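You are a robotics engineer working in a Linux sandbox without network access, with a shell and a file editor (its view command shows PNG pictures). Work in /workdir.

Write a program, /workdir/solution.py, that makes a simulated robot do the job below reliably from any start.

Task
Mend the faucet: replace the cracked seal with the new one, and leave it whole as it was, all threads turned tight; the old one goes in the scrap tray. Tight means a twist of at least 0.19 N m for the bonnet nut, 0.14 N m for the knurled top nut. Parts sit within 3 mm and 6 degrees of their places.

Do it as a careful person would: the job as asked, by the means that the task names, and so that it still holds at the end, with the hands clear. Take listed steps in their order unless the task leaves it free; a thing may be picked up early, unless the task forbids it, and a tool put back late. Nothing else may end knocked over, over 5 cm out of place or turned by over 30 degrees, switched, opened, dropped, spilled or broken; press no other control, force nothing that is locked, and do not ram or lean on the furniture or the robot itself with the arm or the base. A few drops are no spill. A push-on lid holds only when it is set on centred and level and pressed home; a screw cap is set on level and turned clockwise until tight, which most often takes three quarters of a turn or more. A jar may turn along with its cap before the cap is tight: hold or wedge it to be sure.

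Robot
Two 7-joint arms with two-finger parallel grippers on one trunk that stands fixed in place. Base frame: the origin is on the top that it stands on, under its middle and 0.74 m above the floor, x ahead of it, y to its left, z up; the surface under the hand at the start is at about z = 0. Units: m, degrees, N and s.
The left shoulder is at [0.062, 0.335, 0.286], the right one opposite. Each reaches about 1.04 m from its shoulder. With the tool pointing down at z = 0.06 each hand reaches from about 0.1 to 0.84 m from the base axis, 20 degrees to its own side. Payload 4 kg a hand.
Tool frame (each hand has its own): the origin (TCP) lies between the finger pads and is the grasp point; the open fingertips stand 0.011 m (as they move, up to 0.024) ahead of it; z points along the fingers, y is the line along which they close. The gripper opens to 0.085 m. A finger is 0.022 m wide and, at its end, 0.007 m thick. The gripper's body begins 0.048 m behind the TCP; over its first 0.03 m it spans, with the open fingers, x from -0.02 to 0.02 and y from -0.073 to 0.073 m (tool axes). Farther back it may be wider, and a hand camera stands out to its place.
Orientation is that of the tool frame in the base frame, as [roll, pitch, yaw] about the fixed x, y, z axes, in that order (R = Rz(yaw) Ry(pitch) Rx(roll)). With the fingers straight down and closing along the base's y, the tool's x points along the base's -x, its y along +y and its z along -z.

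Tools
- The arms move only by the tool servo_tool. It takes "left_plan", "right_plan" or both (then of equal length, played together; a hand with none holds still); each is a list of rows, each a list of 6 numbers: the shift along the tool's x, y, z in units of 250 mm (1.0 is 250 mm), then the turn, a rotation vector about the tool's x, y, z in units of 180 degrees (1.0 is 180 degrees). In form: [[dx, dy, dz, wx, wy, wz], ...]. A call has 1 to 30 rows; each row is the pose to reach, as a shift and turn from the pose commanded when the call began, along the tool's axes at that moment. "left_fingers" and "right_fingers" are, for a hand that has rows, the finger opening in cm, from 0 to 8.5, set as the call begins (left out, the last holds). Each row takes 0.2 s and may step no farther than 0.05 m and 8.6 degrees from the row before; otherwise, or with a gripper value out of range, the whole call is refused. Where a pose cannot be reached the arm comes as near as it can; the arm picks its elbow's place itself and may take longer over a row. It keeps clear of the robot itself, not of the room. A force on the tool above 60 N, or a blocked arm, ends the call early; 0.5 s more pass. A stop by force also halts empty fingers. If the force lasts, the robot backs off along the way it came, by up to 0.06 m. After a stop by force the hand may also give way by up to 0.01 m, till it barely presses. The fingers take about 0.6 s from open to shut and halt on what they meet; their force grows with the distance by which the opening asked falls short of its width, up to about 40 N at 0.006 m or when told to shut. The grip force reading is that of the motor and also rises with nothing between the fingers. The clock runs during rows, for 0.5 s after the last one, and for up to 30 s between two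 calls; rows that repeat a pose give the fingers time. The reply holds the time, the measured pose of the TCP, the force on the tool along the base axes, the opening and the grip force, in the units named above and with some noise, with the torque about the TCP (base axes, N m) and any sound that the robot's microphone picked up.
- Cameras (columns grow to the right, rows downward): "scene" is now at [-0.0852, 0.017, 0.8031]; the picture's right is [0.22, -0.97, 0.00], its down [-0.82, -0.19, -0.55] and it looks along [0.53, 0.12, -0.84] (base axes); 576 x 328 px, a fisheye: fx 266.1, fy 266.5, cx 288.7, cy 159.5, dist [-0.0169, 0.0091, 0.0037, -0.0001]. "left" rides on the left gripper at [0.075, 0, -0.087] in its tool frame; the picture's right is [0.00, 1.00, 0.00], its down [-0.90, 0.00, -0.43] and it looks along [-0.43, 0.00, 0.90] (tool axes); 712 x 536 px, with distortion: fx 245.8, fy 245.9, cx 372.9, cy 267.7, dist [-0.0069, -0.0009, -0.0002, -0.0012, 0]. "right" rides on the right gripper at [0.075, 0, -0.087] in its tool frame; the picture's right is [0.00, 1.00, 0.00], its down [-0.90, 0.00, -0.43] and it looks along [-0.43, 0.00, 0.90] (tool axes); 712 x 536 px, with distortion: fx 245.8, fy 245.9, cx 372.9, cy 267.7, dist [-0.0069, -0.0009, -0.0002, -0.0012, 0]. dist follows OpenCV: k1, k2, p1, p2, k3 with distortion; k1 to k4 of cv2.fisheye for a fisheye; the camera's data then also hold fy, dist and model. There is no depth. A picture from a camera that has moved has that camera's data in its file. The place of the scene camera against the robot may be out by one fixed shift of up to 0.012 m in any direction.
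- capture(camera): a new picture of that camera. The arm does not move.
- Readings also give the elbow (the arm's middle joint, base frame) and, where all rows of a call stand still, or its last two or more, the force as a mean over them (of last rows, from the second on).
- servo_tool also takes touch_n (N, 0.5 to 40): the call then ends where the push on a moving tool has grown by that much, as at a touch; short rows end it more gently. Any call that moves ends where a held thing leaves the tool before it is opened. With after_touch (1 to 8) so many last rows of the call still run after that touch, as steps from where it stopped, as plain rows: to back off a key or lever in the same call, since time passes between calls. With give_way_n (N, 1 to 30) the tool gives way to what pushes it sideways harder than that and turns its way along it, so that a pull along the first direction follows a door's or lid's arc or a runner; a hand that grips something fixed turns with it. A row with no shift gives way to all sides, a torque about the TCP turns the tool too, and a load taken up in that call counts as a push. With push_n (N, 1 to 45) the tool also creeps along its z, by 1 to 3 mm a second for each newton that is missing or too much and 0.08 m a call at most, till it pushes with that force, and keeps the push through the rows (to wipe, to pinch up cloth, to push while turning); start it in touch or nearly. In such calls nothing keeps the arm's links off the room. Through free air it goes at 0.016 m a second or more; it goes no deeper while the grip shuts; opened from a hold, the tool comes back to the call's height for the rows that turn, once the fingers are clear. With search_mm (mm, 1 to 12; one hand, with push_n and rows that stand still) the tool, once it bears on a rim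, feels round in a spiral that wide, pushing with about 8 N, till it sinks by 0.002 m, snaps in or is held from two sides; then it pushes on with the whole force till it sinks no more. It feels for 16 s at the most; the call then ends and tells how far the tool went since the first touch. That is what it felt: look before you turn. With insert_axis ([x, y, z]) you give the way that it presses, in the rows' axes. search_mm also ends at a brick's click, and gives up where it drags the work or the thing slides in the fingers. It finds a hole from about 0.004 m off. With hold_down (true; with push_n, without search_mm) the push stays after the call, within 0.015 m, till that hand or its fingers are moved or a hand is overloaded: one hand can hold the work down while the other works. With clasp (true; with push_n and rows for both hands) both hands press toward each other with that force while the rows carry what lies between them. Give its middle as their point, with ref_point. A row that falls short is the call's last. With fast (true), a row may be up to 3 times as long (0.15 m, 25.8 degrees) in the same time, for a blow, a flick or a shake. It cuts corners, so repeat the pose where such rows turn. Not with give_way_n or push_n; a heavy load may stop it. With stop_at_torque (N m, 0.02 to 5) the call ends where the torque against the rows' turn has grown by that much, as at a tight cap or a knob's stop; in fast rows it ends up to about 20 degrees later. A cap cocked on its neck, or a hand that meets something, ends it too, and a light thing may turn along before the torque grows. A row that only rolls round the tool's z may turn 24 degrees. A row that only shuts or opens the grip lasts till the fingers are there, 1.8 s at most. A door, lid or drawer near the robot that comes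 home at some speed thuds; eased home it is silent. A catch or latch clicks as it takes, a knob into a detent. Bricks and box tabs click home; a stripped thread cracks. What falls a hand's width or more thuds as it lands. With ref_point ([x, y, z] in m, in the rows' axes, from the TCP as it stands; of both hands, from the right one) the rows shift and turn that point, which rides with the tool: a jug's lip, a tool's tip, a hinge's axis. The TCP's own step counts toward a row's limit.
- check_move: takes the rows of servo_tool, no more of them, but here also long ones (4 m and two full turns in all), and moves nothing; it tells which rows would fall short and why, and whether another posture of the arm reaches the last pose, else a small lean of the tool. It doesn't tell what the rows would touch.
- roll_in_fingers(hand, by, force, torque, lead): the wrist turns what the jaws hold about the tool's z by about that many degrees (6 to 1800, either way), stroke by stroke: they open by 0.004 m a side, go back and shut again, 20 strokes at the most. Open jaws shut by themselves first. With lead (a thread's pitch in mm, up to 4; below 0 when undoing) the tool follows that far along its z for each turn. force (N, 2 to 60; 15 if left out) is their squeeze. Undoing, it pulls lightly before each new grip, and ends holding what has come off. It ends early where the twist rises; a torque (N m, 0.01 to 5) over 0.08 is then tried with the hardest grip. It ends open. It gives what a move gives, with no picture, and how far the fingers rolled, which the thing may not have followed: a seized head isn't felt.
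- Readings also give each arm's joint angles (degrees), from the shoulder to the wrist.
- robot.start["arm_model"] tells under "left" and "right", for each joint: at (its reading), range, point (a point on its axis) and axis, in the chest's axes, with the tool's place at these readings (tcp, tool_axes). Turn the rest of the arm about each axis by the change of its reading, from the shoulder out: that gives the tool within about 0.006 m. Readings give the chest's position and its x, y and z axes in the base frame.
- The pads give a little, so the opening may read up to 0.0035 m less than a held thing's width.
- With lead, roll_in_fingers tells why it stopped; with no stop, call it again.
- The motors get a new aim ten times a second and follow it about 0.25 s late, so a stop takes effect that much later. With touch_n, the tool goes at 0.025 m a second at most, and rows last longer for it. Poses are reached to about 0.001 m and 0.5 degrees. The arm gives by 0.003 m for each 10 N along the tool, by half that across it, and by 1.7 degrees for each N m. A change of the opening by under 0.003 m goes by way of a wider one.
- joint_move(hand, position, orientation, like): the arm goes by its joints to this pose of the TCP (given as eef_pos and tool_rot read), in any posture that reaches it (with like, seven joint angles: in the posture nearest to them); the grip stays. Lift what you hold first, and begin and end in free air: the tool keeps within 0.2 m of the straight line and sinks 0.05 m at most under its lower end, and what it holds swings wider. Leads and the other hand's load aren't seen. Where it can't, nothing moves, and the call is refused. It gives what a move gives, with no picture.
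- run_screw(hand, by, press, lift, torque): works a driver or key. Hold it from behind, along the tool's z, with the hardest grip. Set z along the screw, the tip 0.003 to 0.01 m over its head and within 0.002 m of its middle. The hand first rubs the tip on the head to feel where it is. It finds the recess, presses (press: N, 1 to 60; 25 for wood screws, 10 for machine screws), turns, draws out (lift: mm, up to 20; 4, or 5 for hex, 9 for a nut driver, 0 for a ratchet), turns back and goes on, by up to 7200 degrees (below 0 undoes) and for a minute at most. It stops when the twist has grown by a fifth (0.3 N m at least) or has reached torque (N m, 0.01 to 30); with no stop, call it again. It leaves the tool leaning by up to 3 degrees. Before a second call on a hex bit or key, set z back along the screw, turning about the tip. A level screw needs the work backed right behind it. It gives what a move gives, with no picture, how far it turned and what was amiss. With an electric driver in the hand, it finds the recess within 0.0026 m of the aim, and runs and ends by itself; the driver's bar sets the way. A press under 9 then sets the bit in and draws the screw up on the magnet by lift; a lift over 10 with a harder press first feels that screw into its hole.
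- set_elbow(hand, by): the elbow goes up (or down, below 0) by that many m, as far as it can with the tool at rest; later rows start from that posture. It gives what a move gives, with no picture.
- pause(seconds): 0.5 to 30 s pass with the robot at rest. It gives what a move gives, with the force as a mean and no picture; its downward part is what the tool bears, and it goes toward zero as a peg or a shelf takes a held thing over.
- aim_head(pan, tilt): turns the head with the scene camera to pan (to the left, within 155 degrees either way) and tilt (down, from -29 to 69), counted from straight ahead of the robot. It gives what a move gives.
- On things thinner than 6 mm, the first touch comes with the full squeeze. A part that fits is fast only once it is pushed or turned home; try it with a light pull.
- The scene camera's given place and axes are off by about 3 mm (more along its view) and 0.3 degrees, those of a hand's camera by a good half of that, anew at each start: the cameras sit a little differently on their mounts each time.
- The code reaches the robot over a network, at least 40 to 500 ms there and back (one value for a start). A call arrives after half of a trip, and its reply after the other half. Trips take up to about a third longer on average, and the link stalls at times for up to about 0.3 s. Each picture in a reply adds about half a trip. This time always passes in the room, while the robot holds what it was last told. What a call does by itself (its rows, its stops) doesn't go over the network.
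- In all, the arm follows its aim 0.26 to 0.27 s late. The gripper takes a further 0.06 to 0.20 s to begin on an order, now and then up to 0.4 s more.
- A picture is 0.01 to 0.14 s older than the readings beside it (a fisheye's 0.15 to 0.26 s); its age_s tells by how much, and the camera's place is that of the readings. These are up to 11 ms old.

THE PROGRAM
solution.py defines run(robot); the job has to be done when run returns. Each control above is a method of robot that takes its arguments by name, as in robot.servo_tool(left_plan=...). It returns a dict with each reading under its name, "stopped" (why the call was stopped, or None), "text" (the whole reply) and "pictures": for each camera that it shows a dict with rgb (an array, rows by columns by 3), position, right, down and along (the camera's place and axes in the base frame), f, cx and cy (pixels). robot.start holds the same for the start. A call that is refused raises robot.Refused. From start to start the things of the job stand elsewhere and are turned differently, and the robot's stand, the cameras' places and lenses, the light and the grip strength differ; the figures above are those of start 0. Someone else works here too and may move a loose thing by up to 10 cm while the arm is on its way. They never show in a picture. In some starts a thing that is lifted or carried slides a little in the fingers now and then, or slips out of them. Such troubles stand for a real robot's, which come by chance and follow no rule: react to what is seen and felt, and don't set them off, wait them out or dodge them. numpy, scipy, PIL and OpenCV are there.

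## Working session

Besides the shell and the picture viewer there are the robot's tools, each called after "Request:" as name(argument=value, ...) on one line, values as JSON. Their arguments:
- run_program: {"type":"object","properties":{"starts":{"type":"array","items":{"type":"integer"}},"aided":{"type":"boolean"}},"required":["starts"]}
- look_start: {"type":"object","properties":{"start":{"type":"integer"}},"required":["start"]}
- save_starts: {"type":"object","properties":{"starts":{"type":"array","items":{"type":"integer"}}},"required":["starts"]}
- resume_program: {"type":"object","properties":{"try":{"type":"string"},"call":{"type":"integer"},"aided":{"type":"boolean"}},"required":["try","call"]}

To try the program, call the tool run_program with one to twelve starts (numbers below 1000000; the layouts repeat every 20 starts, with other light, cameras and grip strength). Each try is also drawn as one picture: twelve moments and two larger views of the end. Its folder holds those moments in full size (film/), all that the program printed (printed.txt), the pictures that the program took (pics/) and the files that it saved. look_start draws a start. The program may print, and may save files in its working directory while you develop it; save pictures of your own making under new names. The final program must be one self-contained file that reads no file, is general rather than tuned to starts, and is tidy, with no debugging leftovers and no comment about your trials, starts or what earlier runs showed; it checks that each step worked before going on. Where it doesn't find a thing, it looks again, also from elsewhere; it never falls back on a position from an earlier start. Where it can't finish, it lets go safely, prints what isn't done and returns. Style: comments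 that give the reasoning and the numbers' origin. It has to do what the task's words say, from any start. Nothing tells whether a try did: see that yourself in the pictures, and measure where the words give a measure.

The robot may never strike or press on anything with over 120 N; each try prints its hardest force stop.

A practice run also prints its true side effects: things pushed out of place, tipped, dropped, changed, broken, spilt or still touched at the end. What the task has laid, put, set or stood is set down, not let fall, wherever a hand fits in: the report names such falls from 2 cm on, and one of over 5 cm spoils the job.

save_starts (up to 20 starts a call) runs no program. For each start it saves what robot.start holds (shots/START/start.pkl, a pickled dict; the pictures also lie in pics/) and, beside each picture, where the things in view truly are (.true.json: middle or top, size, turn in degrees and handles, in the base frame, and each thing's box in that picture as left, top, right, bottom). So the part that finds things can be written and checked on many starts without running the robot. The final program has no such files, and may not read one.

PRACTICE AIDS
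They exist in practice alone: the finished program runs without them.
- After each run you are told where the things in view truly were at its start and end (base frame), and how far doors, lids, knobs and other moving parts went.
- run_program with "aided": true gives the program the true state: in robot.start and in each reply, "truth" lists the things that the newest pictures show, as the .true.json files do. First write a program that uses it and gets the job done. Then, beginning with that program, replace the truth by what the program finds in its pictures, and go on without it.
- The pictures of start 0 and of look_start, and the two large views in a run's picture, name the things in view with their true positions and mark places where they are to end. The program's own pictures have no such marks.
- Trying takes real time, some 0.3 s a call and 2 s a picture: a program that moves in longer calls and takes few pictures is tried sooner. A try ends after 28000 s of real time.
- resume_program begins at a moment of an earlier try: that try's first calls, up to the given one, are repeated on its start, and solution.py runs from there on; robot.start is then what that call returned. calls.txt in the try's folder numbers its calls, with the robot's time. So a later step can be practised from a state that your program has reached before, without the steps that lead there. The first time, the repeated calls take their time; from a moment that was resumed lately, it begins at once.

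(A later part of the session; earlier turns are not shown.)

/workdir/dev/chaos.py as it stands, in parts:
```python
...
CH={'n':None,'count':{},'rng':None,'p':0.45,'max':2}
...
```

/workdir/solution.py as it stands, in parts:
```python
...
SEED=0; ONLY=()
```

```bash
cd /workdir; cat src/f_job.py; cat dev/chaos.py; cat dev/build.sh
```

```text
# ---------------------------------------------------------------- the job

STROKE = 150        # a stroke rolls the wrist this far to either side of its middle
FIRST_STROKE = 232  # a full call of rows that also shift
ATTEMPTS = 12


class Job(Handler):
    def __init__(self, robot):
        super().__init__(robot)
        self.idle_arm = Arm(robot, "right")
        self.attempt = 0

    # ------------------------------------------------------------ getting to know the place

    def clear_view(self):
        """Both hands go up and to their sides, with the elbows high, out of the head camera's way."""
        for arm in (self.idle_arm, self.arm):
            side = np.sign(arm.shoulder[1])
            arm.rise(max(arm.aim[0][2], 0.40))
            arm.travel(IDLE * [1, -side, 1], pointing(90 - 45 * side), fingers=0.085)
            arm.relax()

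    def survey(self):
        """The head finds the faucet's board to a centimetre, the hand's camera to a millimetre, and touch does the rest."""
        arm, bench, eyes = self.arm, self.bench, self.eyes
        self.clear_view()
        pan = (0, 30, -30, 70, -70)[self.attempt % 5]
        scene = eyes.overview(pan)
        rough = eyes.find_board([scene], 0.5 * rot_z(pan)[:, 0], 0.6)[0]
        lookout = arm.drawn_in(at_height(rough, 0.3))
        arm.travel(lookout, pointing(arm.yaw_for(lookout, -90)), rest=2)
        pictures = [eyes.look()]
        board = eyes.find_board(pictures, rough, 0.15)
        eyes.place_faucet(pictures, board)
        over = arm.drawn_in(bench.place(0, 0, CARRY))
        for winding in (-135, -45, 45, 135):
            arm.travel(over, pointing(arm.yaw_for(over, winding)), rest=2)
            pictures.append(eyes.look())
        board = eyes.calibrate(pictures[1:], board)
        eyes.place_faucet(pictures[1:], board)
        scene.position += board[0] - rough
        if not eyes.find_tray(pictures, bench.axis, 0.6):
            raise Mishap("the scrap tray is not in the pictures")
        eyes.map_others(pictures + [scene])
        self.feel_axis()
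        seal = bench.parts["new seal"]
        score, pose = eyes.find(seal, pictures[1:], bench.axis, 0.5)
        seal.pose, seal.lost_at = (pose, at_height(pose[0], 0)) if score > SEEN else (None, bench.axis)
        self.locate(seal)

    def feel_axis(self):
        """Two grips on the top nut, a quarter turn apart: each pulls the hand onto the post's axis."""
        arm, bench, nut = self.arm, self.bench, self.bench.parts["top nut"]
        for winding in (STROKE - 90, STROKE):
            self.grip(nut, nut.work_grasps, arm.yaw_for(bench.axis, winding))
            across = at_height(arm.rot[:, 1], 0)
            bench.axis = bench.axis + across * (across @ (arm.pos + 0.016 * arm.rot[:, 2] - bench.axis))
            self.let_go()

    # ------------------------------------------------------------ threads

    def over_thread(self, foot_z):
        """The hand's pose, at its present yaw, for a nut whose foot is at this height."""
        return compose((self.bench.place(0, 0, foot_z), rot_z(yaw_of(self.arm.aim[1]))), self.arm.hold.kind.pose)

    def stroke(self, foot_z, winding, step=23.5, **guards):
        """Shuts on the nut and rolls to this winding. The arm's give turns a height beside the nut's own into a pull or a push."""
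        arm = self.arm
        start = self.over_thread(foot_z)
        return arm.play([arm.aim] * 2 + [start] + rolled(start, winding - arm.winding(), step), 0, bound=True, **guards)

    def roll_back(self, foot_z, winding):
        """Opens a little, and rolls the hand round the nut for the next stroke."""
        arm = self.arm
        poses = [arm.aim] + straight(arm.aim, *self.over_thread(foot_z))
        arm.play(poses + rolled(poses[-1], winding - arm.winding()), arm.hold.width + 0.012, rest=0)

    def thread_holds(self):
        """A 7 mm lift. While the thread holds, the hand stays behind, and the arm's give turns the lift into some 12 N."""
        arm, before = self.arm, self.arm.pos[2]
        arm.rise(before + 0.007, rest=3, bound=True)
        holds = arm.force[2] < -5 or arm.pos[2] < before + 0.003
        if holds:
            arm.rise(before, bound=True)
        return holds

    def unscrew(self, nut):
        turned = 0
        while turned < 2 * THREAD_TURNS * 360:
            turned += self.arm.winding() + STROKE
            foot_z = nut.seat + nut.pitch * min(turned / 360, THREAD_TURNS)
            self.stroke(foot_z, -STROKE)
            if turned > THREAD_TURNS * 360 and not self.thread_holds():
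                return
            self.roll_back(foot_z, STROKE)
        raise Mishap("it does not come loose")

    def screw_in(self, nut):
        """The nut stands on the start of its thread, perhaps off the hand's axis, so the first stroke goes round the post's."""
        arm, axis = self.arm, self.bench.axis
        pressed, R = arm.pos - 0.0015 * UP, arm.aim[1]
        first = [(axis + rot_z(-a) @ (pressed - axis), rot_z(-a) @ R) for a in range(0, FIRST_STROKE + 1, 8)]
        if arm.play(first, rest=0, bound=True, stop_at_torque=0.2) or not self.thread_holds():
            raise Mishap("it does not take its thread")
        nut.on_post, to_go = True, THREAD_TURNS * 360 - FIRST_STROKE
        while to_go > -THREAD_TURNS * 360:
            foot_z = nut.seat + nut.pitch * max(0, to_go) / 360
            self.roll_back(foot_z, -STROKE)
            # A stop takes effect 0.25 s late, so the last stroke goes slowly. Fast ones shake the reading by up to 0.15 N m.
            step, limit = (23.5, 0.25) if to_go > 2 * STROKE + 45 else (6, 0.11)
            if self.stroke(foot_z - nut.pitch, STROKE, step, stop_at_torque=limit) and self.tighten(nut):
                return
            to_go -= arm.winding() + STROKE
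        raise Mishap("it does not get tight")

    def tighten(self, nut):
        """Turns on in steps of 4 degrees and reads the twist at rest after each; says whether the nut is tight.
        A reading is good to 0.04 N m, so the aim is twice what the task asks. Weak fingers slip a little below that."""
        arm, twists = self.arm, []
        for _ in range(25):
            if arm.winding() > WRIST_ROLL:
                self.roll_back(nut.seat, 0)
                arm.grip(0)
            arm.play(rolled(arm.aim, 4), rest=3, bound=True)
            twists.append(arm.torque[2])
            if twists[-1] > 2 * nut.least_twist + 0.08 or len(twists) > 1 and np.mean(twists[-2:]) > 2 * nut.least_twist:
                return True
            if len(twists) > 5 and np.mean(twists[-4:]) < 0.06:
                return False
        return np.mean(twists[-8:]) > 1.2 * nut.least_twist

    # ------------------------------------------------------------ onto the post

    def post_poses(self, part):
        """The level part on its seat. A leaning hand comes best from the side away from the lever,
        and a nut's strokes begin with the wrist wound back."""
        bench = self.bench
        yaw = self.arm.yaw_for(bench.axis, -STROKE) if part.pitch else bench.heading + 90
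        turn = rot_z(yaw if part.turn is None else bench.heading + part.turn)
        return alike(part, (bench.place(0, 0, part.seat), turn), yaw)[:1 if part.pitch else 7]

    def slide_on(self, part, turn, depth):
        """Lowers the held part onto the post until its foot is at `depth`."""
        bench, touch = self.bench, part.touch
        self.bring(bench.place(0, 0, 0.145), turn, rest=2)
        # The picture tells that to 2 mm; should it mislead, the later attempts go by touch alone.
        if self.attempt < 3 and self.eyes.slide(part, self.held_pose()) > max(0.004, part.height / 4):
            raise Mishap("it has slid in the fingers")
        self.bring(bench.place(0, 0, part.entry + 0.005), turn, touch_n=touch)
        self.feel_into(bench.axis, turn, max(depth - 0.002, part.entry - 0.006), touch, hole_search(0.0014, 19))
        stalls = 0
        while self.held_height() > depth + 0.0012 and stalls < 3:
            # The post has pulled the hand into line; following it keeps the part from binding.
            foot = self.held_pose()[0]
            if foot[2] > depth + 0.006:
                self.bring(at_height(foot, depth + 0.004), turn, touch_n=touch * (1.5 + stalls / 2))
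            else:
                self.bring(at_height(foot, depth - 0.003), turn, 0.0015, touch_n=touch * (1 + stalls / 2))
            stalls = stalls + 1 if self.held_height() > foot[2] - 0.0005 else 0
        if self.held_height() > depth + 0.004:
            raise Mishap("it does not slide down to its seat")

    # ------------------------------------------------------------ the steps

    def take_up(self, part, wanted, yaw):
        """Takes a part off the faucet or from where it lies, with one of the wanted grasps if one has room."""
        if part.on_post:
            grasps = sorted(part.work_grasps, key=lambda grasp: grasp not in wanted)
            self.grip(part, grasps, self.arm.yaw_for(self.bench.axis, STROKE) if part.pitch else self.bench.heading + 90)
            if part.pitch:
                self.unscrew(part)
        else:
            self.grip(part, wanted + part.other_grasps, yaw)
        self.lift()

    def fetch(self, part, wanted, yaw):
        """Ends with the part in one of the wanted grasps; where it lies badly for them, another grasp moves it first.
        Among other things it is hard to tell which way up a fallen part lies, so it is looked at in the open first."""
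        if not wanted:
            raise Mishap("the hand has no way to bring it to its place")
        for _ in range(6):
            self.take_up(part, wanted, yaw)
            if self.arm.hold.kind in wanted and not (part.fell and len(part.rests) > 1):
                return
            self.stow(wanted)
        raise Mishap("it does not come to lie so that it can be gripped")

    def remove(self, part):
        """Takes a part off the faucet and puts it by."""
        self.locate(part)
        if part.on_post or not self.bench.is_put_by(part):
            wanted = part.work_grasps
            if part.name == "spout":
                wanted = self.serving(part, self.peg_poses(part), wanted)
            self.take_up(part, wanted, self.bench.heading + 90)
            self.stow(wanted)
            self.locate(part)

    def tray_poses(self):
        """In its middle, or toward a side where that is out of reach."""
        shifts = [(0, 0, TRAY_FLOOR), (0.018, 0, TRAY_FLOOR), (-0.018, 0, TRAY_FLOOR), (0, 0.01, TRAY_FLOOR), (0, -0.01, TRAY_FLOOR)]
        return [(spot, rot_z(yaw)) for spot in placed(np.array(shifts), self.bench.tray) for yaw in turns_near(self.bench.heading + 90)]

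    def scrap(self, seal):
        arm, bench = self.arm, self.bench
        self.locate(seal)
        # It is to be set down, so even if it has fallen into the tray it is taken up again, as long as there is hope of that.
        if seal.pose and bench.in_tray(placed(seal.shape.points, seal.pose), 0.003).all() and (self.attempt > 8 or not seal.fell):
            return
        wanted = self.serving(seal, self.tray_poses(), seal.work_grasps + seal.other_grasps)
        self.fetch(seal, wanted, bearing(bench.tray[0] - arm.shoulder) + 180)
        for _ in range(3):
            plan, tray = self.choose(seal, self.tray_poses(), [arm.hold], -0.002), bench.tray[0]
            if not plan:
                break
            self.hop(*plan.hand, rest=2)
            if self.eyes.find_tray([self.eyes.look()], tray, 0.2) and apart(tray, bench.tray[0]) < 0.006:
                self.set_down(plan)
                arm.move(arm.aim[0] + 0.04 * UP, rest=2)
                self.eyes.confirm(seal)
                return
        raise Mishap("the tray is not where it was")

    def install(self, part):
        poses = self.post_poses(part)
        self.fetch(part, self.serving(part, poses, part.work_grasps), bearing(poses[0][1][:, 0]))
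        plan = self.choose(part, poses, [self.arm.hold], -0.004)
        if not plan:
            raise Mishap("the hand has no room at the post")
        self.hop(*plan.hand)
        self.slide_on(part, plan.pose[1], part.seat + (THREAD_TURNS * part.pitch + 0.0005 if part.pitch else 0))
        if part.pitch:
            self.screw_in(part)
        part.on_post = True
        if part.turn is not None:
            # Spout and lever are left a little ahead, since the nut over them drags them back by 2 to 6 degrees.
            self.bring(self.held_pose()[0], rot_z(3.5) @ plan.pose[1], bound=True)
        self.let_go()

    def withdraw(self):
        p = self.arm.drawn_in(self.bench.place(0, -0.1, 0.28))
        self.hop(p, pointing(self.arm.yaw_for(p, 0)), fingers=0.085)

    # ------------------------------------------------------------ when a step goes wrong

    def regroup(self, part):
        """Frees the hand. A loose part in it is put by, and its place is no longer trusted."""
        arm = self.arm
        if arm.hold and not arm.hold.part.on_post:
            self.lift()
            self.stow(arm.hold.part.work_grasps)
        else:
            arm.hold = None
            arm.grip(min(0.085, max(arm.width + 0.008, part.width + 0.016 if part else 0.04)))
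            arm.move(arm.aim[0] + APPROACH * way_out(arm.rot), touch_n=15)
        if part:
            part.pose = None
        arm.relax()

    def persist(self, name, step, *part):
        for self.attempt in range(ATTEMPTS):
            try:
                if self.attempt:
                    self.regroup(*part or [None])
                return step(*part)
            except (Mishap, self.arm.robot.Refused) as mishap:
                print(f"{name}: {mishap}")
        raise Trouble(f"it went wrong {ATTEMPTS} times")

    def steps(self):
        nut, lever, dome, bonnet, ring, spout, old_seal, new_seal = self.bench.parts.values()
        outer = [nut, lever, dome, bonnet, ring, spout]
        return ([("find the faucet, the tray and the new seal", self.survey)]
                + [(f"take off the {part.name}", self.remove, part) for part in outer]
                + [("put the cracked seal in the tray", self.scrap, old_seal)]
                + [(f"put on the {part.name}", self.install, part) for part in [new_seal] + outer[::-1]]
                + [("take the hand away", self.withdraw)])

    def give_up(self):
        """Leaves the hand empty and clear. What cannot be put by is lowered where it is until it bears on something."""
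        arm = self.arm
        with suppress(Mishap, Trouble):
            self.regroup(None)
        with suppress(Mishap):
            if arm.hold:
                arm.rise(0.02, touch_n=4)
                self.let_go()
            arm.rise(max(arm.aim[0][2], CARRY), touch_n=15)


def run(robot):
    job = Job(robot)
    steps = job.steps()
    for k, step in enumerate(steps):
        try:
            job.persist(*step)
        except Trouble as trouble:
            job.give_up()
            print(f"Stopped, as {trouble}. Not done: {'; '.join(name for name, *_ in steps[k:])}.")
            return
    print("The faucet has its new seal and is whole again; the cracked seal lies in the tray.")

# ---- chaos: deliberate drops while carrying
CH={'n':None,'count':{},'rng':None,'p':0.45,'max':2}
_lift=Job.lift
def lift(s):
    _lift(s)
    if CH['rng'] is None: CH['rng']=np.random.default_rng(int(s.arm.robot.start['pictures']['scene']['rgb'].sum())+SEED)
    name=s.arm.hold.part.name; CH['n']=None
    if CH['count'].get(name,0)<CH['max'] and CH['rng'].random()<CH['p'] and (not ONLY or name in ONLY): CH['n']=int(CH['rng'].integers(1,24))
Job.lift=lift
_play=Arm.play
def play(s,poses,fingers=None,rest=1,bound=False,**guards):
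    if s.hold and CH['n'] is not None and not bound and not guards and not s.hold.part.on_post:
        if CH['n']<=min(len(poses),29):
            k=CH['n']; CH['n']=None; part=s.hold.part; CH['count'][part.name]=CH['count'].get(part.name,0)+1
            if k>2: _play(s,poses[:k-2],rest=0)
            hold,s.hold=s.hold,None
            _play(s,poses[max(0,k-2):k+1],hold.width+CH['rng'].choice([0.004,0.02]),rest=2)
            s.hold=hold; log(f'CHAOS drop {part.name}')
            _play(s,[s.aim],0,rest=3)
            log('CHAOS still held'); return _play(s,straight(s.aim,*poses[min(k,len(poses)-1)])+poses[k+1:],fingers,rest)
        CH['n']-=len(poses)
    return _play(s,poses,fingers,rest,bound,**guards)
Arm.play=play
_let=Job.let_go
def let_go(s): CH['n']=None; return _let(s)
Job.let_go=let_go
def print(*a):
    log('PRINT '+' '.join(map(str,a)))
    if a[0].startswith(('Stopped','The faucet')): _print(f"[c{CALLS[0]}]",a[0][:110],CH['count'])
PATIENCE=1750; SEED=0; ONLY=()
#!/bin/bash
# build.sh [final | extra.py]
cd /workdir
if [ "$1" = final ]; then cat src/[a-f]_*.py > solution.py; else cat src/[a-f]_*.py dev/tail.py $1 > solution.py; fi
python3 -m py_compile solution.py && wc -l solution.py
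```

```bash
cd /workdir; cat dev/tail.py | head -80; cat dev/st.sh
python3 - <<'E'
s=open('/workdir/dev/chaos.py').read()
s=s.replace("""    if CH['count'].get(name,0)<CH['max'] and CH['rng'].random()<CH['p'] and""","""    if CH['count'].get(name,0)<CH['max'] and CH['rng'].random()<(0.75 if name=='spout' else 0.15) and""")
s=s.replace("PATIENCE=1750; SEED=0","PATIENCE=1600; SEED=1")
open('/workdir/dev/chaos_spout.py','w').write(s)
E
dev/build.sh dev/chaos_spout.py
```

```text
# ================= DEV TAIL =================
import pickle, sys, traceback, time
NAMES={'top nut':'knurled top nut','lever':'faucet lever','dome':'dome trim','bonnet nut':'bonnet nut','glide ring':'glide ring','spout':'swivel spout','cracked seal':'cracked seal','new seal':'new seal'}
CALLS=[0]; LAST=[{}]; JOB=[None]; TRUTH={}; NPIC=[0]; SAVE=[True]
def stack():
    f=sys._getframe(2); n=[]
    while f:
        c=f.f_code.co_name
        if c not in('wrapped','f','run','_run','persist','<module>','<listcomp>','<genexpr>') and f.f_code.co_filename==stack.__code__.co_filename: n.append(c)
        f=f.f_back
    return '<'.join(n[:5])
def fmt(x):
    if isinstance(x,Part): return x.name
    if isinstance(x,Plan): return f'Plan({fmt(x.pose)} hand yaw {yaw_of(x.hand[1]):.0f} lean {slant(-x.hand[1][:,2]):.0f} back {1000*np.linalg.norm(x.hand[0]-compose(x.pose,x.grasp.pose)[0]):.1f})'
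    if isinstance(x,np.ndarray) and x.shape==(3,3): return f'[x{bearing(x[:,0]):.1f} sl{slant(x[:,2]):.0f}]'
    if isinstance(x,np.ndarray) and x.size<=4: return str((1000*x).round(1).tolist())
    if isinstance(x,tuple) and len(x)<=3: return '('+' '.join(map(fmt,x))+')'
    if isinstance(x,(float,np.floating)): return f'{x:.4g}'
    if isinstance(x,(bool,np.bool_,int,str,type(None))): return str(x)
    return '.'
def log(text):
    a=JOB[0].arm if JOB[0] else None
    with open('log.txt','a') as f: f.write(f"c{CALLS[0]} t={LAST[0].get('time_s')} {text}"+(f" | p={fmt(a.pos)} F={a.force.tolist()} w={1000*a.width:.1f} J7={a.last_joint:.0f} el={LAST[0].get('left_elbow',[0,0,0])[2]}" if a else '')+'\n')
def truth_of(part):
    t=TRUTH.get(NAMES[part.name])
    if not t: return ''
    c=np.array(t['centre'])
    mid={'lever':[0.03,0,0.0085],'spout':[0.0685,0,0.0365]}.get(part.name,[0,0,part.height/2])
    return c,t,np.array(mid)
def versus(part,pose):
    r=truth_of(part)
    if not r or pose is None: return ''
    c,t,mid=r
    return f" ERR {fmt(placed(mid,pose)-c)} true {t['centre']} yaw {t['yaw']} tilt {t['tilt']}"
class Counting:
    def __init__(s,robot): s.r=robot; s.start=robot.start; s.Refused=robot.Refused
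    def __getattr__(s,name):
        def f(**kw):
            try: r=getattr(s.r,name)(**kw)
            except s.Refused as e:
                log(f'REFUSED {name} {stack()} {e}'); raise
            CALLS[0]+=1
            if 'time_s' in r and 'left_eef_pos' in r: LAST[0]=r
            if name=='capture':
                TRUTH.clear()
                for t in r.get('truth') or []: TRUTH.setdefault(t['name'],{}).update(t)
                j=JOB[0]; a=j.arm; b=j.bench; NPIC[0]+=1
                if SAVE[0]:
                    c=dict(r['pictures'][kw['camera']]); c['rgb']=cv2.imencode('.png',c['rgb'])[1].tobytes()
                    d=dict(tag=stack(),n=NPIC[0],cam=c,truth=r.get('truth'),p=a.pos,R=a.rot,w=a.width,call=CALLS[0],mount=j.eyes.mount_error,hold=(a.hold.part.name,a.hold.pose) if a.hold else None,
                        bench=dict(axis=b.axis,heading=b.heading,tray=b.tray,outline=b.outline,others=b.others.astype(np.float32)),parts={k:(p.on_post,p.pose,p.lost_at) for k,p in b.parts.items()})
                    with open('data.pks','ab') as g: pickle.dump(d,g)
                log(f"PIC {NPIC[0]} {stack()}"+(versus(a.hold.part,j.held_pose()) if a.hold else ''))
            else:
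                extra=[l for l in r['text'].split('\n') if not l.startswith(('time_s','left_','right_','chest','head pan','left joints allow','right joints allow','stops so')) and 'as much as was asked' not in l and l.strip()]
                if extra and not (name=='check_move' and 'fall short' not in r['text']):
                    with open('log.txt','a') as g: g.write(f'c{CALLS[0]} !! {name} {stack()} '+' | '.join(extra)[:300]+'\n')
            return r
        return f
def trace(cls,name,after=None,before=False):
    inner=getattr(cls,name)
    def wrapped(self,*a,**k):
        if before: log(f"> {name} {' '.join(map(fmt,a))}")
        r=inner(self,*a,**k)
        if not before: log(f"< {name} {' '.join(x for x in map(fmt,a) if x!='.')} = {fmt(r)}"+(after(self,a,r) if after else ''))
        return r
    setattr(cls,name,wrapped)
_fit=Shape.fit; SCORES=[]
def _logfit(s,*a,**k):
    r=_fit(s,*a,**k); SCORES.append(r); return r
Shape.fit=_logfit
def scores(n): return ' SC '+' '.join(f'{s:.2f}' for s,_ in SCORES[-n:])
for n in('remove','scrap','install','regroup','give_up','hang_on_peg','set_down','unscrew'): trace(Job,n,before=True)
trace(Job,'grip',lambda s,a,r:f' {fmt(s.held_pose())} lean {slant(-s.arm.rot[:,2]):.0f} yaw {yaw_of(s.arm.rot):.0f} work {s.arm.hold.kind in a[0].work_grasps}')
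trace(Job,'plan_grip',lambda s,a,r:f' gap {1000*r.gap:.1f} appr {1000*r.approach[2]:.0f}')
for n in('let_go','thread_holds','feel_axis'): trace(Job,n,lambda s,a,r:f' axis {fmt(s.bench.axis)} hd {s.bench.heading:.2f}' if not s.arm.hold and r is None else '')
trace(Job,'tighten',lambda s,a,r:f' T {s.arm.torque[2]}')
trace(Job,'slide_on',lambda s,a,r:f' foot {fmt(s.held_pose())}')
#!/bin/bash
# st.sh run from to : the story of a run
awk -v a=${2:-0} -v b=${3:-9999} '{c=substr($1,2)+0} c>=a && c<=b' /workdir/runs/$1/log.txt | grep -E "PRINT|CHAOS|< find |< grip|set_down|hang_on|EXC|force|blocked|is_bare  = False${4:+|$4}" | sed -E 's/ t=[0-9.]*//; s/left hand//g; s/, /,/g; s/  */ /g; s/ F=[^ ]*//; s/ J7=.*//; s/ SC [0-9. ]*/ /; s/(PRINT) [^:]*:/\1/; s/; the commanded.*//; s/(\.[0-9][0-9])[0-9]+ \(/\1 (/; s/([0-9]+)\.[0-9]([],])/\1\2/g; s/(find .*)\| p=.*/\1/; s/(set_down .*)\| p=.*/\1/; s/(grip .*)\| p=[^ ]*/\1/; s/ -?[0-9.]+ = None//' | cut -c1-170
1721 solution.py
```

Request:
run_program(starts=[41,42,47,48,49,50,54,57,58,59,64,66], aided=true)

```text
start 41: the program ran to its end; ended at 1160 s after 472 calls; force stops 0; side effects: none; picture: runs/026_start41/film.png
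truly, at the start (base frame, m): new seal middle [0.395, -0.03, 0.005], turned 64.0 degrees; swivel spout middle [0.531, 0.11, 0.055], turned -180.0 degrees; glide ring middle [0.599, 0.11, 0.059], turned -180.0 degrees; dome trim middle [0.6, 0.11, 0.094], turned -180.0 degrees; faucet lever middle [0.6, 0.08, 0.111], turned -180.0 degrees; bonnet nut middle [0.6, 0.11, 0.079], turned -180.0 degrees; knurled top nut middle [0.6, 0.11, 0.129], turned -180.0 degrees; cracked seal middle [0.6, 0.11, 0.014], turned -180.0 degrees; scrap tray top [0.87, 0.11, 0.004], turned -180.0 degrees; faucet leaflet middle [0.684, -0.199, 0.133], turned 168.0 degrees
truly, at the end (base frame, m): new seal middle [0.6, 0.11, 0.014], turned 92.0 degrees; swivel spout middle [0.532, 0.107, 0.055], turned -178.0 degrees; glide ring middle [0.6, 0.11, 0.059], turned 172.0 degrees; dome trim middle [0.6, 0.11, 0.094], turned -152.0 degrees; faucet lever middle [0.599, 0.08, 0.111], turned 177.0 degrees; bonnet nut middle [0.6, 0.11, 0.079], turned -39.0 degrees; knurled top nut middle [0.6, 0.11, 0.129], turned 12.0 degrees; cracked seal middle [0.873, 0.11, 0.009], turned -135.0 degrees; scrap tray top [0.87, 0.11, 0.004], turned -180.0 degrees; scrap tray middle [0.87, 0.11, 0.013], turned -180.0 degrees
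[c472] The faucet has its new seal and is whole again; the cracked seal lies in the tray. {'dome': 1, 'bonnet nut': 1}

start 42: the program ran to its end; ended at 1427 s after 439 calls; force stops 0; side effects: none; picture: runs/026_start42/film.png
truly, at the start (base frame, m): new seal middle [0.335, 0.164, 0.005], turned -7.0 degrees; swivel spout middle [0.16, 0.119, 0.055], turned 90.0 degrees; glide ring middle [0.16, 0.051, 0.059], turned 90.0 degrees; dome trim middle [0.16, 0.05, 0.094], turned 90.0 degrees; faucet lever middle [0.13, 0.05, 0.111], turned 90.0 degrees; bonnet nut middle [0.16, 0.05, 0.079], turned 90.0 degrees; knurled top nut middle [0.16, 0.05, 0.129], turned 90.0 degrees; cracked seal middle [0.16, 0.05, 0.014], turned 90.0 degrees; scrap tray top [0.16, -0.22, 0.004], turned 90.0 degrees
truly, at the end (base frame, m): new seal middle [0.16, 0.05, 0.014], turned -8.0 degrees; swivel spout middle [0.045, 0.179, 0.018], turned 55.0 degrees; glide ring middle [0.296, -0.219, 0.006], turned 90.0 degrees; dome trim middle [0.31, -0.143, 0.009], turned 90.0 degrees; faucet lever middle [0.355, -0.039, 0.008], turned 180.0 degrees; bonnet nut middle [0.399, 0.05, 0.014], turned -25.0 degrees; knurled top nut middle [0.248, -0.117, 0.009], turned -41.0 degrees; cracked seal middle [0.158, -0.22, 0.009], turned 99.0 degrees; scrap tray top [0.16, -0.22, 0.004], turned 90.0 degrees; faucet leaflet middle [-0.216, 0.085, 0.133], turned 77.0 degrees
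[c439] Stopped, as it went wrong 12 times. Not done: put on the spout; put on the glide ring; put on the bonnet nut;  {'spout': 1}

start 47: the program ran to its end; ended at 1729 s after 557 calls; force stops 0; side effects: none; picture: runs/026_start47/film.png
truly, at the start (base frame, m): new seal middle [0.353, -0.009, 0.005], turned 116.0 degrees; swivel spout middle [0.531, 0.06, 0.055], turned -180.0 degrees; glide ring middle [0.599, 0.06, 0.059], turned -180.0 degrees; dome trim middle [0.6, 0.06, 0.094], turned -180.0 degrees; faucet lever middle [0.6, 0.03, 0.111], turned -180.0 degrees; bonnet nut middle [0.6, 0.06, 0.079], turned -180.0 degrees; knurled top nut middle [0.6, 0.06, 0.129], turned -180.0 degrees; cracked seal middle [0.6, 0.06, 0.014], turned -180.0 degrees; scrap tray top [0.87, 0.06, 0.004], turned -180.0 degrees; faucet leaflet middle [0.625, -0.261, 0.133], turned 172.0 degrees
truly, at the end (base frame, m): new seal middle [0.6, 0.06, 0.014], turned 173.0 degrees; swivel spout middle [0.532, 0.06, 0.055], turned -180.0 degrees; glide ring middle [0.6, 0.06, 0.059], turned -31.0 degrees; dome trim middle [0.6, 0.061, 0.094], turned 180.0 degrees; faucet lever middle [0.598, 0.03, 0.111], turned 176.0 degrees; bonnet nut middle [0.6, 0.06, 0.079], turned 57.0 degrees; knurled top nut middle [0.6, 0.06, 0.129], turned 7.0 degrees; cracked seal middle [0.871, 0.06, 0.009], turned -135.0 degrees; scrap tray top [0.87, 0.06, 0.004], turned -180.0 degrees; scrap tray middle [0.87, 0.06, 0.013], turned -180.0 degrees
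[c557] The faucet has its new seal and is whole again; the cracked seal lies in the tray. {'glide ring': 1, 'spout': 2}

start 48: the program ran to its end; ended at 1672 s after 405 calls; force stops 0; side effects: none; picture: runs/026_start48/film.png
truly, at the start (base frame, m): new seal middle [0.51, -0.039, 0.005], turned 64.0 degrees; swivel spout middle [0.481, 0.06, 0.055], turned -180.0 degrees; glide ring middle [0.549, 0.06, 0.059], turned -180.0 degrees; dome trim middle [0.55, 0.06, 0.094], turned -180.0 degrees; faucet lever middle [0.55, 0.03, 0.111], turned -180.0 degrees; bonnet nut middle [0.55, 0.06, 0.079], turned -180.0 degrees; knurled top nut middle [0.55, 0.06, 0.129], turned -180.0 degrees; cracked seal middle [0.55, 0.06, 0.014], turned -180.0 degrees; scrap tray top [0.82, 0.06, 0.004], turned -180.0 degrees; faucet leaflet middle [0.546, -0.291, 0.133], turned 163.0 degrees
truly, at the end (base frame, m): new seal middle [0.51, -0.039, 0.005], turned 64.0 degrees; swivel spout middle [0.61, 0.076, 0.02], turned 76.0 degrees; glide ring middle [0.415, -0.016, 0.006], turned -62.0 degrees; dome trim middle [0.459, 0.225, 0.009], turned -180.0 degrees; faucet lever middle [0.385, 0.144, 0.008], turned 30.0 degrees; bonnet nut middle [0.34, 0.029, 0.014], turned 115.0 degrees; knurled top nut middle [0.459, 0.149, 0.009], turned 18.0 degrees; cracked seal middle [0.55, 0.06, 0.014], turned -180.0 degrees; scrap tray top [0.82, 0.06, 0.004], turned -180.0 degrees; faucet leaflet middle [0.546, -0.291, 0.133], turned 163.0 degrees
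[c405] Stopped, as it has taken too long. Not done: take off the spout; put the cracked seal in the tray; put on the  {'spout': 1}

start 49: the program ran to its end; ended at 1707 s after 483 calls; force stops 0; side effects: none; picture: runs/026_start49/film.png
truly, at the start (base frame, m): new seal middle [0.287, 0.17, 0.005], turned -154.0 degrees; swivel spout middle [0.381, 0.06, 0.055], turned -180.0 degrees; glide ring middle [0.449, 0.06, 0.059], turned -180.0 degrees; dome trim middle [0.45, 0.06, 0.094], turned -180.0 degrees; faucet lever middle [0.45, 0.03, 0.111], turned -180.0 degrees; bonnet nut middle [0.45, 0.06, 0.079], turned -180.0 degrees; knurled top nut middle [0.45, 0.06, 0.129], turned -180.0 degrees; cracked seal middle [0.45, 0.06, 0.014], turned -180.0 degrees; scrap tray top [0.72, 0.06, 0.004], turned -180.0 degrees; faucet leaflet middle [0.557, -0.343, 0.133], turned 176.0 degrees
truly, at the end (base frame, m): new seal middle [0.45, 0.061, 0.014], turned -114.0 degrees; swivel spout middle [0.425, 0.21, 0.018], turned -141.0 degrees; glide ring middle [0.24, 0.029, 0.006], turned -66.0 degrees; dome trim middle [0.376, -0.046, 0.009], turned -179.0 degrees; faucet lever middle [0.45, -0.06, 0.008], turned -180.0 degrees; bonnet nut middle [0.3, -0.075, 0.014], turned 55.0 degrees; knurled top nut middle [0.315, -0.001, 0.009], turned -101.0 degrees; cracked seal middle [0.72, 0.058, 0.009], turned -179.0 degrees; scrap tray top [0.72, 0.06, 0.004], turned -180.0 degrees; faucet leaflet middle [0.557, -0.343, 0.133], turned 176.0 degrees
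[c483] Stopped, as it has taken too long. Not done: put on the spout; put on the glide ring; put on the bonnet nut; p {'top nut': 1, 'spout': 1}

start 50: the program ran to its end; ended at 735 s after 252 calls; force stops 0; side effects: none; picture: runs/026_start50/film.png
truly, at the start (base frame, m): new seal middle [0.354, 0.123, 0.005], turned 105.0 degrees; swivel spout middle [0.431, 0.06, 0.055], turned -180.0 degrees; glide ring middle [0.499, 0.06, 0.059], turned -180.0 degrees; dome trim middle [0.5, 0.06, 0.094], turned 180.0 degrees; faucet lever middle [0.5, 0.03, 0.111], turned 180.0 degrees; bonnet nut middle [0.5, 0.06, 0.079], turned -180.0 degrees; knurled top nut middle [0.5, 0.06, 0.129], turned -180.0 degrees; cracked seal middle [0.5, 0.06, 0.014], turned 180.0 degrees; scrap tray top [0.77, 0.06, 0.004], turned -180.0 degrees; faucet leaflet middle [0.578, -0.213, 0.133], turned 171.0 degrees
truly, at the end (base frame, m): new seal middle [0.354, 0.123, 0.005], turned 105.0 degrees; swivel spout middle [0.431, 0.06, 0.053], turned -180.0 degrees; glide ring middle [0.558, 0.15, 0.024], turned 164.0 degrees; dome trim middle [0.289, 0.03, 0.009], turned -105.0 degrees; faucet lever middle [0.409, 0.248, 0.008], turned 108.0 degrees; bonnet nut middle [0.545, 0.284, 0.014], turned -153.0 degrees; knurled top nut middle [0.41, 0.194, 0.009], turned 1.0 degrees; cracked seal middle [0.5, 0.06, 0.014], turned -180.0 degrees; scrap tray top [0.77, 0.06, 0.004], turned -180.0 degrees; faucet leaflet middle [0.578, -0.213, 0.133], turned 171.0 degrees; scrap tray middle [0.77, 0.06, 0.013], turned -180.0 degrees
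[c252] Stopped, as the glide ring is nowhere to be seen. Not done: take off the glide ring; take off the spout; put t {'bonnet nut': 2, 'glide ring': 1}

start 54: the program ran to its end; ended at 1746 s after 645 calls; force stops 0; side effects: none; picture: runs/026_start54/film.png
truly, at the start (base frame, m): new seal middle [0.571, 0.309, 0.005], turned -97.0 degrees; swivel spout middle [0.481, 0.11, 0.055], turned -180.0 degrees; glide ring middle [0.549, 0.11, 0.059], turned -180.0 degrees; dome trim middle [0.55, 0.11, 0.094], turned 180.0 degrees; faucet lever middle [0.55, 0.08, 0.111], turned 180.0 degrees; bonnet nut middle [0.55, 0.11, 0.079], turned -180.0 degrees; knurled top nut middle [0.55, 0.11, 0.129], turned -180.0 degrees; cracked seal middle [0.55, 0.11, 0.014], turned 180.0 degrees; scrap tray top [0.82, 0.11, 0.004], turned -180.0 degrees; faucet leaflet middle [0.552, -0.257, 0.133], turned -165.0 degrees
truly, at the end (base frame, m): new seal middle [0.55, 0.11, 0.014], turned -99.0 degrees; swivel spout middle [0.482, 0.108, 0.055], turned -179.0 degrees; glide ring middle [0.55, 0.11, 0.059], turned 171.0 degrees; dome trim middle [0.55, 0.11, 0.094], turned -180.0 degrees; faucet lever middle [0.548, 0.08, 0.111], turned 176.0 degrees; bonnet nut middle [0.55, 0.11, 0.079], turned 51.0 degrees; knurled top nut middle [0.55, 0.11, 0.129], turned 6.0 degrees; cracked seal middle [0.82, 0.108, 0.009], turned 105.0 degrees; scrap tray top [0.82, 0.11, 0.004], turned -180.0 degrees; scrap tray middle [0.82, 0.11, 0.013], turned -180.0 degrees; faucet leaflet middle [0.552, -0.257, 0.133], turned -165.0 degrees
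[c645] The faucet has its new seal and is whole again; the cracked seal lies in the tray. {'cracked seal': 1, 'spout': 2}

start 57: the program ran to its end; ended at 1582 s after 598 calls; force stops 0; side effects: none; picture: runs/026_start57/film.png
truly, at the start (base frame, m): new seal middle [0.297, 0.125, 0.005], turned -107.0 degrees; swivel spout middle [0.381, 0.06, 0.055], turned -180.0 degrees; glide ring middle [0.449, 0.06, 0.059], turned -180.0 degrees; dome trim middle [0.45, 0.06, 0.094], turned 180.0 degrees; faucet lever middle [0.45, 0.03, 0.111], turned 180.0 degrees; bonnet nut middle [0.45, 0.06, 0.079], turned -180.0 degrees; knurled top nut middle [0.45, 0.06, 0.129], turned -180.0 degrees; cracked seal middle [0.45, 0.06, 0.014], turned 180.0 degrees; scrap tray top [0.72, 0.06, 0.004], turned -180.0 degrees; faucet leaflet middle [0.543, -0.176, 0.133], turned -174.0 degrees; scrap tray middle [0.72, 0.06, 0.013], turned -180.0 degrees
truly, at the end (base frame, m): new seal middle [0.45, 0.06, 0.014], turned -101.0 degrees; swivel spout middle [0.382, 0.058, 0.055], turned -178.0 degrees; glide ring middle [0.45, 0.06, 0.059], turned 83.0 degrees; dome trim middle [0.449, 0.06, 0.094], turned -175.0 degrees; faucet lever middle [0.448, 0.03, 0.111], turned 176.0 degrees; bonnet nut middle [0.45, 0.06, 0.079], turned 68.0 degrees; knurled top nut middle [0.45, 0.06, 0.129], turned 60.0 degrees; cracked seal middle [0.72, 0.061, 0.009], turned -178.0 degrees; scrap tray top [0.72, 0.06, 0.004], turned 180.0 degrees; faucet leaflet middle [0.543, -0.176, 0.133], turned -174.0 degrees; scrap tray middle [0.72, 0.06, 0.013], turned 180.0 degrees
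[c598] The faucet has its new seal and is whole again; the cracked seal lies in the tray. {'spout': 2}

start 58: the program ran to its end; ended at 1575 s after 554 calls; force stops 0; side effects: none; picture: runs/026_start58/film.png
truly, at the start (base frame, m): new seal middle [0.335, 0.125, 0.005], turned 52.0 degrees; swivel spout middle [0.531, 0.11, 0.055], turned -180.0 degrees; glide ring middle [0.599, 0.11, 0.059], turned -180.0 degrees; dome trim middle [0.6, 0.11, 0.094], turned -180.0 degrees; faucet lever middle [0.6, 0.08, 0.111], turned -180.0 degrees; bonnet nut middle [0.6, 0.11, 0.079], turned -180.0 degrees; knurled top nut middle [0.6, 0.11, 0.129], turned -180.0 degrees; cracked seal middle [0.6, 0.11, 0.014], turned -180.0 degrees; scrap tray top [0.87, 0.11, 0.004], turned -180.0 degrees; faucet leaflet middle [0.626, -0.196, 0.133], turned 168.0 degrees
truly, at the end (base frame, m): new seal middle [0.6, 0.11, 0.014], turned 48.0 degrees; swivel spout middle [0.532, 0.109, 0.055], turned -180.0 degrees; glide ring middle [0.6, 0.11, 0.059], turned 115.0 degrees; dome trim middle [0.599, 0.11, 0.094], turned -172.0 degrees; faucet lever middle [0.598, 0.08, 0.111], turned 176.0 degrees; bonnet nut middle [0.6, 0.11, 0.079], turned 51.0 degrees; knurled top nut middle [0.6, 0.11, 0.129], turned 8.0 degrees; cracked seal middle [0.885, 0.107, 0.009], turned -90.0 degrees; scrap tray top [0.87, 0.11, 0.004], turned 180.0 degrees; scrap tray middle [0.87, 0.11, 0.013], turned 180.0 degrees; faucet leaflet middle [0.626, -0.196, 0.133], turned 168.0 degrees
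[c554] The faucet has its new seal and is whole again; the cracked seal lies in the tray. {'spout': 2}

start 59: the program ran to its end; ended at 1750 s after 664 calls; force stops 0; side effects: none; picture: runs/026_start59/film.png
truly, at the start (base frame, m): new seal middle [0.408, 0.052, 0.005], turned 139.0 degrees; swivel spout middle [0.481, 0.06, 0.055], turned -180.0 degrees; glide ring middle [0.549, 0.06, 0.059], turned -180.0 degrees; dome trim middle [0.55, 0.06, 0.094], turned 180.0 degrees; faucet lever middle [0.55, 0.03, 0.111], turned 180.0 degrees; bonnet nut middle [0.55, 0.06, 0.079], turned -180.0 degrees; knurled top nut middle [0.55, 0.06, 0.129], turned -180.0 degrees; cracked seal middle [0.55, 0.06, 0.014], turned 180.0 degrees; scrap tray top [0.82, 0.06, 0.004], turned -180.0 degrees; faucet leaflet middle [0.491, -0.194, 0.133], turned 159.0 degrees
truly, at the end (base frame, m): new seal middle [0.55, 0.06, 0.014], turned 139.0 degrees; swivel spout middle [0.482, 0.058, 0.055], turned -179.0 degrees; glide ring middle [0.55, 0.06, 0.059], turned 168.0 degrees; dome trim middle [0.55, 0.059, 0.094], turned 179.0 degrees; faucet lever middle [0.551, 0.03, 0.11], turned -179.0 degrees; bonnet nut middle [0.55, 0.06, 0.079], turned 65.0 degrees; knurled top nut middle [0.471, 0.192, 0.009], turned 50.0 degrees; cracked seal middle [0.803, 0.059, 0.009], turned -43.0 degrees; scrap tray top [0.821, 0.06, 0.004], turned -180.0 degrees; faucet leaflet middle [0.491, -0.194, 0.133], turned 159.0 degrees
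[c664] Stopped, as it has taken too long. Not done: put on the top nut; take the hand away. {'cracked seal': 1, 'spout': 2}

start 64: the program ran to its end; ended at 1796 s after 420 calls; force stops 0; side effects: none; picture: runs/026_start64/film.png
truly, at the start (base frame, m): new seal middle [0.455, 0.11, 0.005], turned -116.0 degrees; swivel spout middle [0.531, 0.11, 0.055], turned -180.0 degrees; glide ring middle [0.599, 0.11, 0.059], turned -180.0 degrees; dome trim middle [0.6, 0.11, 0.094], turned -180.0 degrees; faucet lever middle [0.6, 0.08, 0.111], turned -180.0 degrees; bonnet nut middle [0.6, 0.11, 0.079], turned -180.0 degrees; knurled top nut middle [0.6, 0.11, 0.129], turned -180.0 degrees; cracked seal middle [0.6, 0.11, 0.014], turned -180.0 degrees; scrap tray top [0.87, 0.11, 0.004], turned -180.0 degrees; faucet leaflet middle [0.65, -0.143, 0.133], turned 162.0 degrees
truly, at the end (base frame, m): new seal middle [0.455, 0.11, 0.005], turned -116.0 degrees; swivel spout middle [0.635, 0.15, 0.02], turned 106.0 degrees; glide ring middle [0.646, 0.335, 0.006], turned 180.0 degrees; dome trim middle [0.511, 0.275, 0.009], turned -180.0 degrees; faucet lever middle [0.428, 0.223, 0.008], turned 45.0 degrees; bonnet nut middle [0.375, 0.171, 0.014], turned 53.0 degrees; knurled top nut middle [0.51, 0.2, 0.009], turned 6.0 degrees; cracked seal middle [0.6, 0.11, 0.014], turned -180.0 degrees; scrap tray top [0.87, 0.11, 0.004], turned -180.0 degrees
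[c420] Stopped, as it has taken too long. Not done: take off the spout; put the cracked seal in the tray; put on the  {'spout': 1}

start 66: the program ran to its end; ended at 1638 s after 615 calls; force stops 0; side effects: none; picture: runs/026_start66/film.png
truly, at the start (base frame, m): new seal middle [0.411, 0.207, 0.005], turned 175.0 degrees; swivel spout middle [0.531, 0.11, 0.055], turned -180.0 degrees; glide ring middle [0.599, 0.11, 0.059], turned -180.0 degrees; dome trim middle [0.6, 0.11, 0.094], turned 180.0 degrees; faucet lever middle [0.6, 0.08, 0.111], turned 180.0 degrees; bonnet nut middle [0.6, 0.11, 0.079], turned -180.0 degrees; knurled top nut middle [0.6, 0.11, 0.129], turned -180.0 degrees; cracked seal middle [0.6, 0.11, 0.014], turned 180.0 degrees; scrap tray top [0.87, 0.11, 0.004], turned -180.0 degrees
truly, at the end (base frame, m): new seal middle [0.601, 0.11, 0.014], turned 174.0 degrees; swivel spout middle [0.376, 0.227, 0.024], turned 180.0 degrees; glide ring middle [0.51, -0.041, 0.006], turned -124.0 degrees; dome trim middle [0.463, 0.033, 0.009], turned -180.0 degrees; faucet lever middle [0.48, 0.193, 0.008], turned 104.0 degrees; bonnet nut middle [0.51, 0.273, 0.014], turned 62.0 degrees; knurled top nut middle [0.54, 0.02, 0.009], turned 92.0 degrees; cracked seal middle [0.89, 0.109, 0.009], turned 99.0 degrees; scrap tray top [0.87, 0.11, 0.004], turned -180.0 degrees
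[c615] Stopped, as it has taken too long. Not done: put on the spout; put on the glide ring; put on the bonnet nut; p {'spout': 2, 'cracked seal': 1}
```

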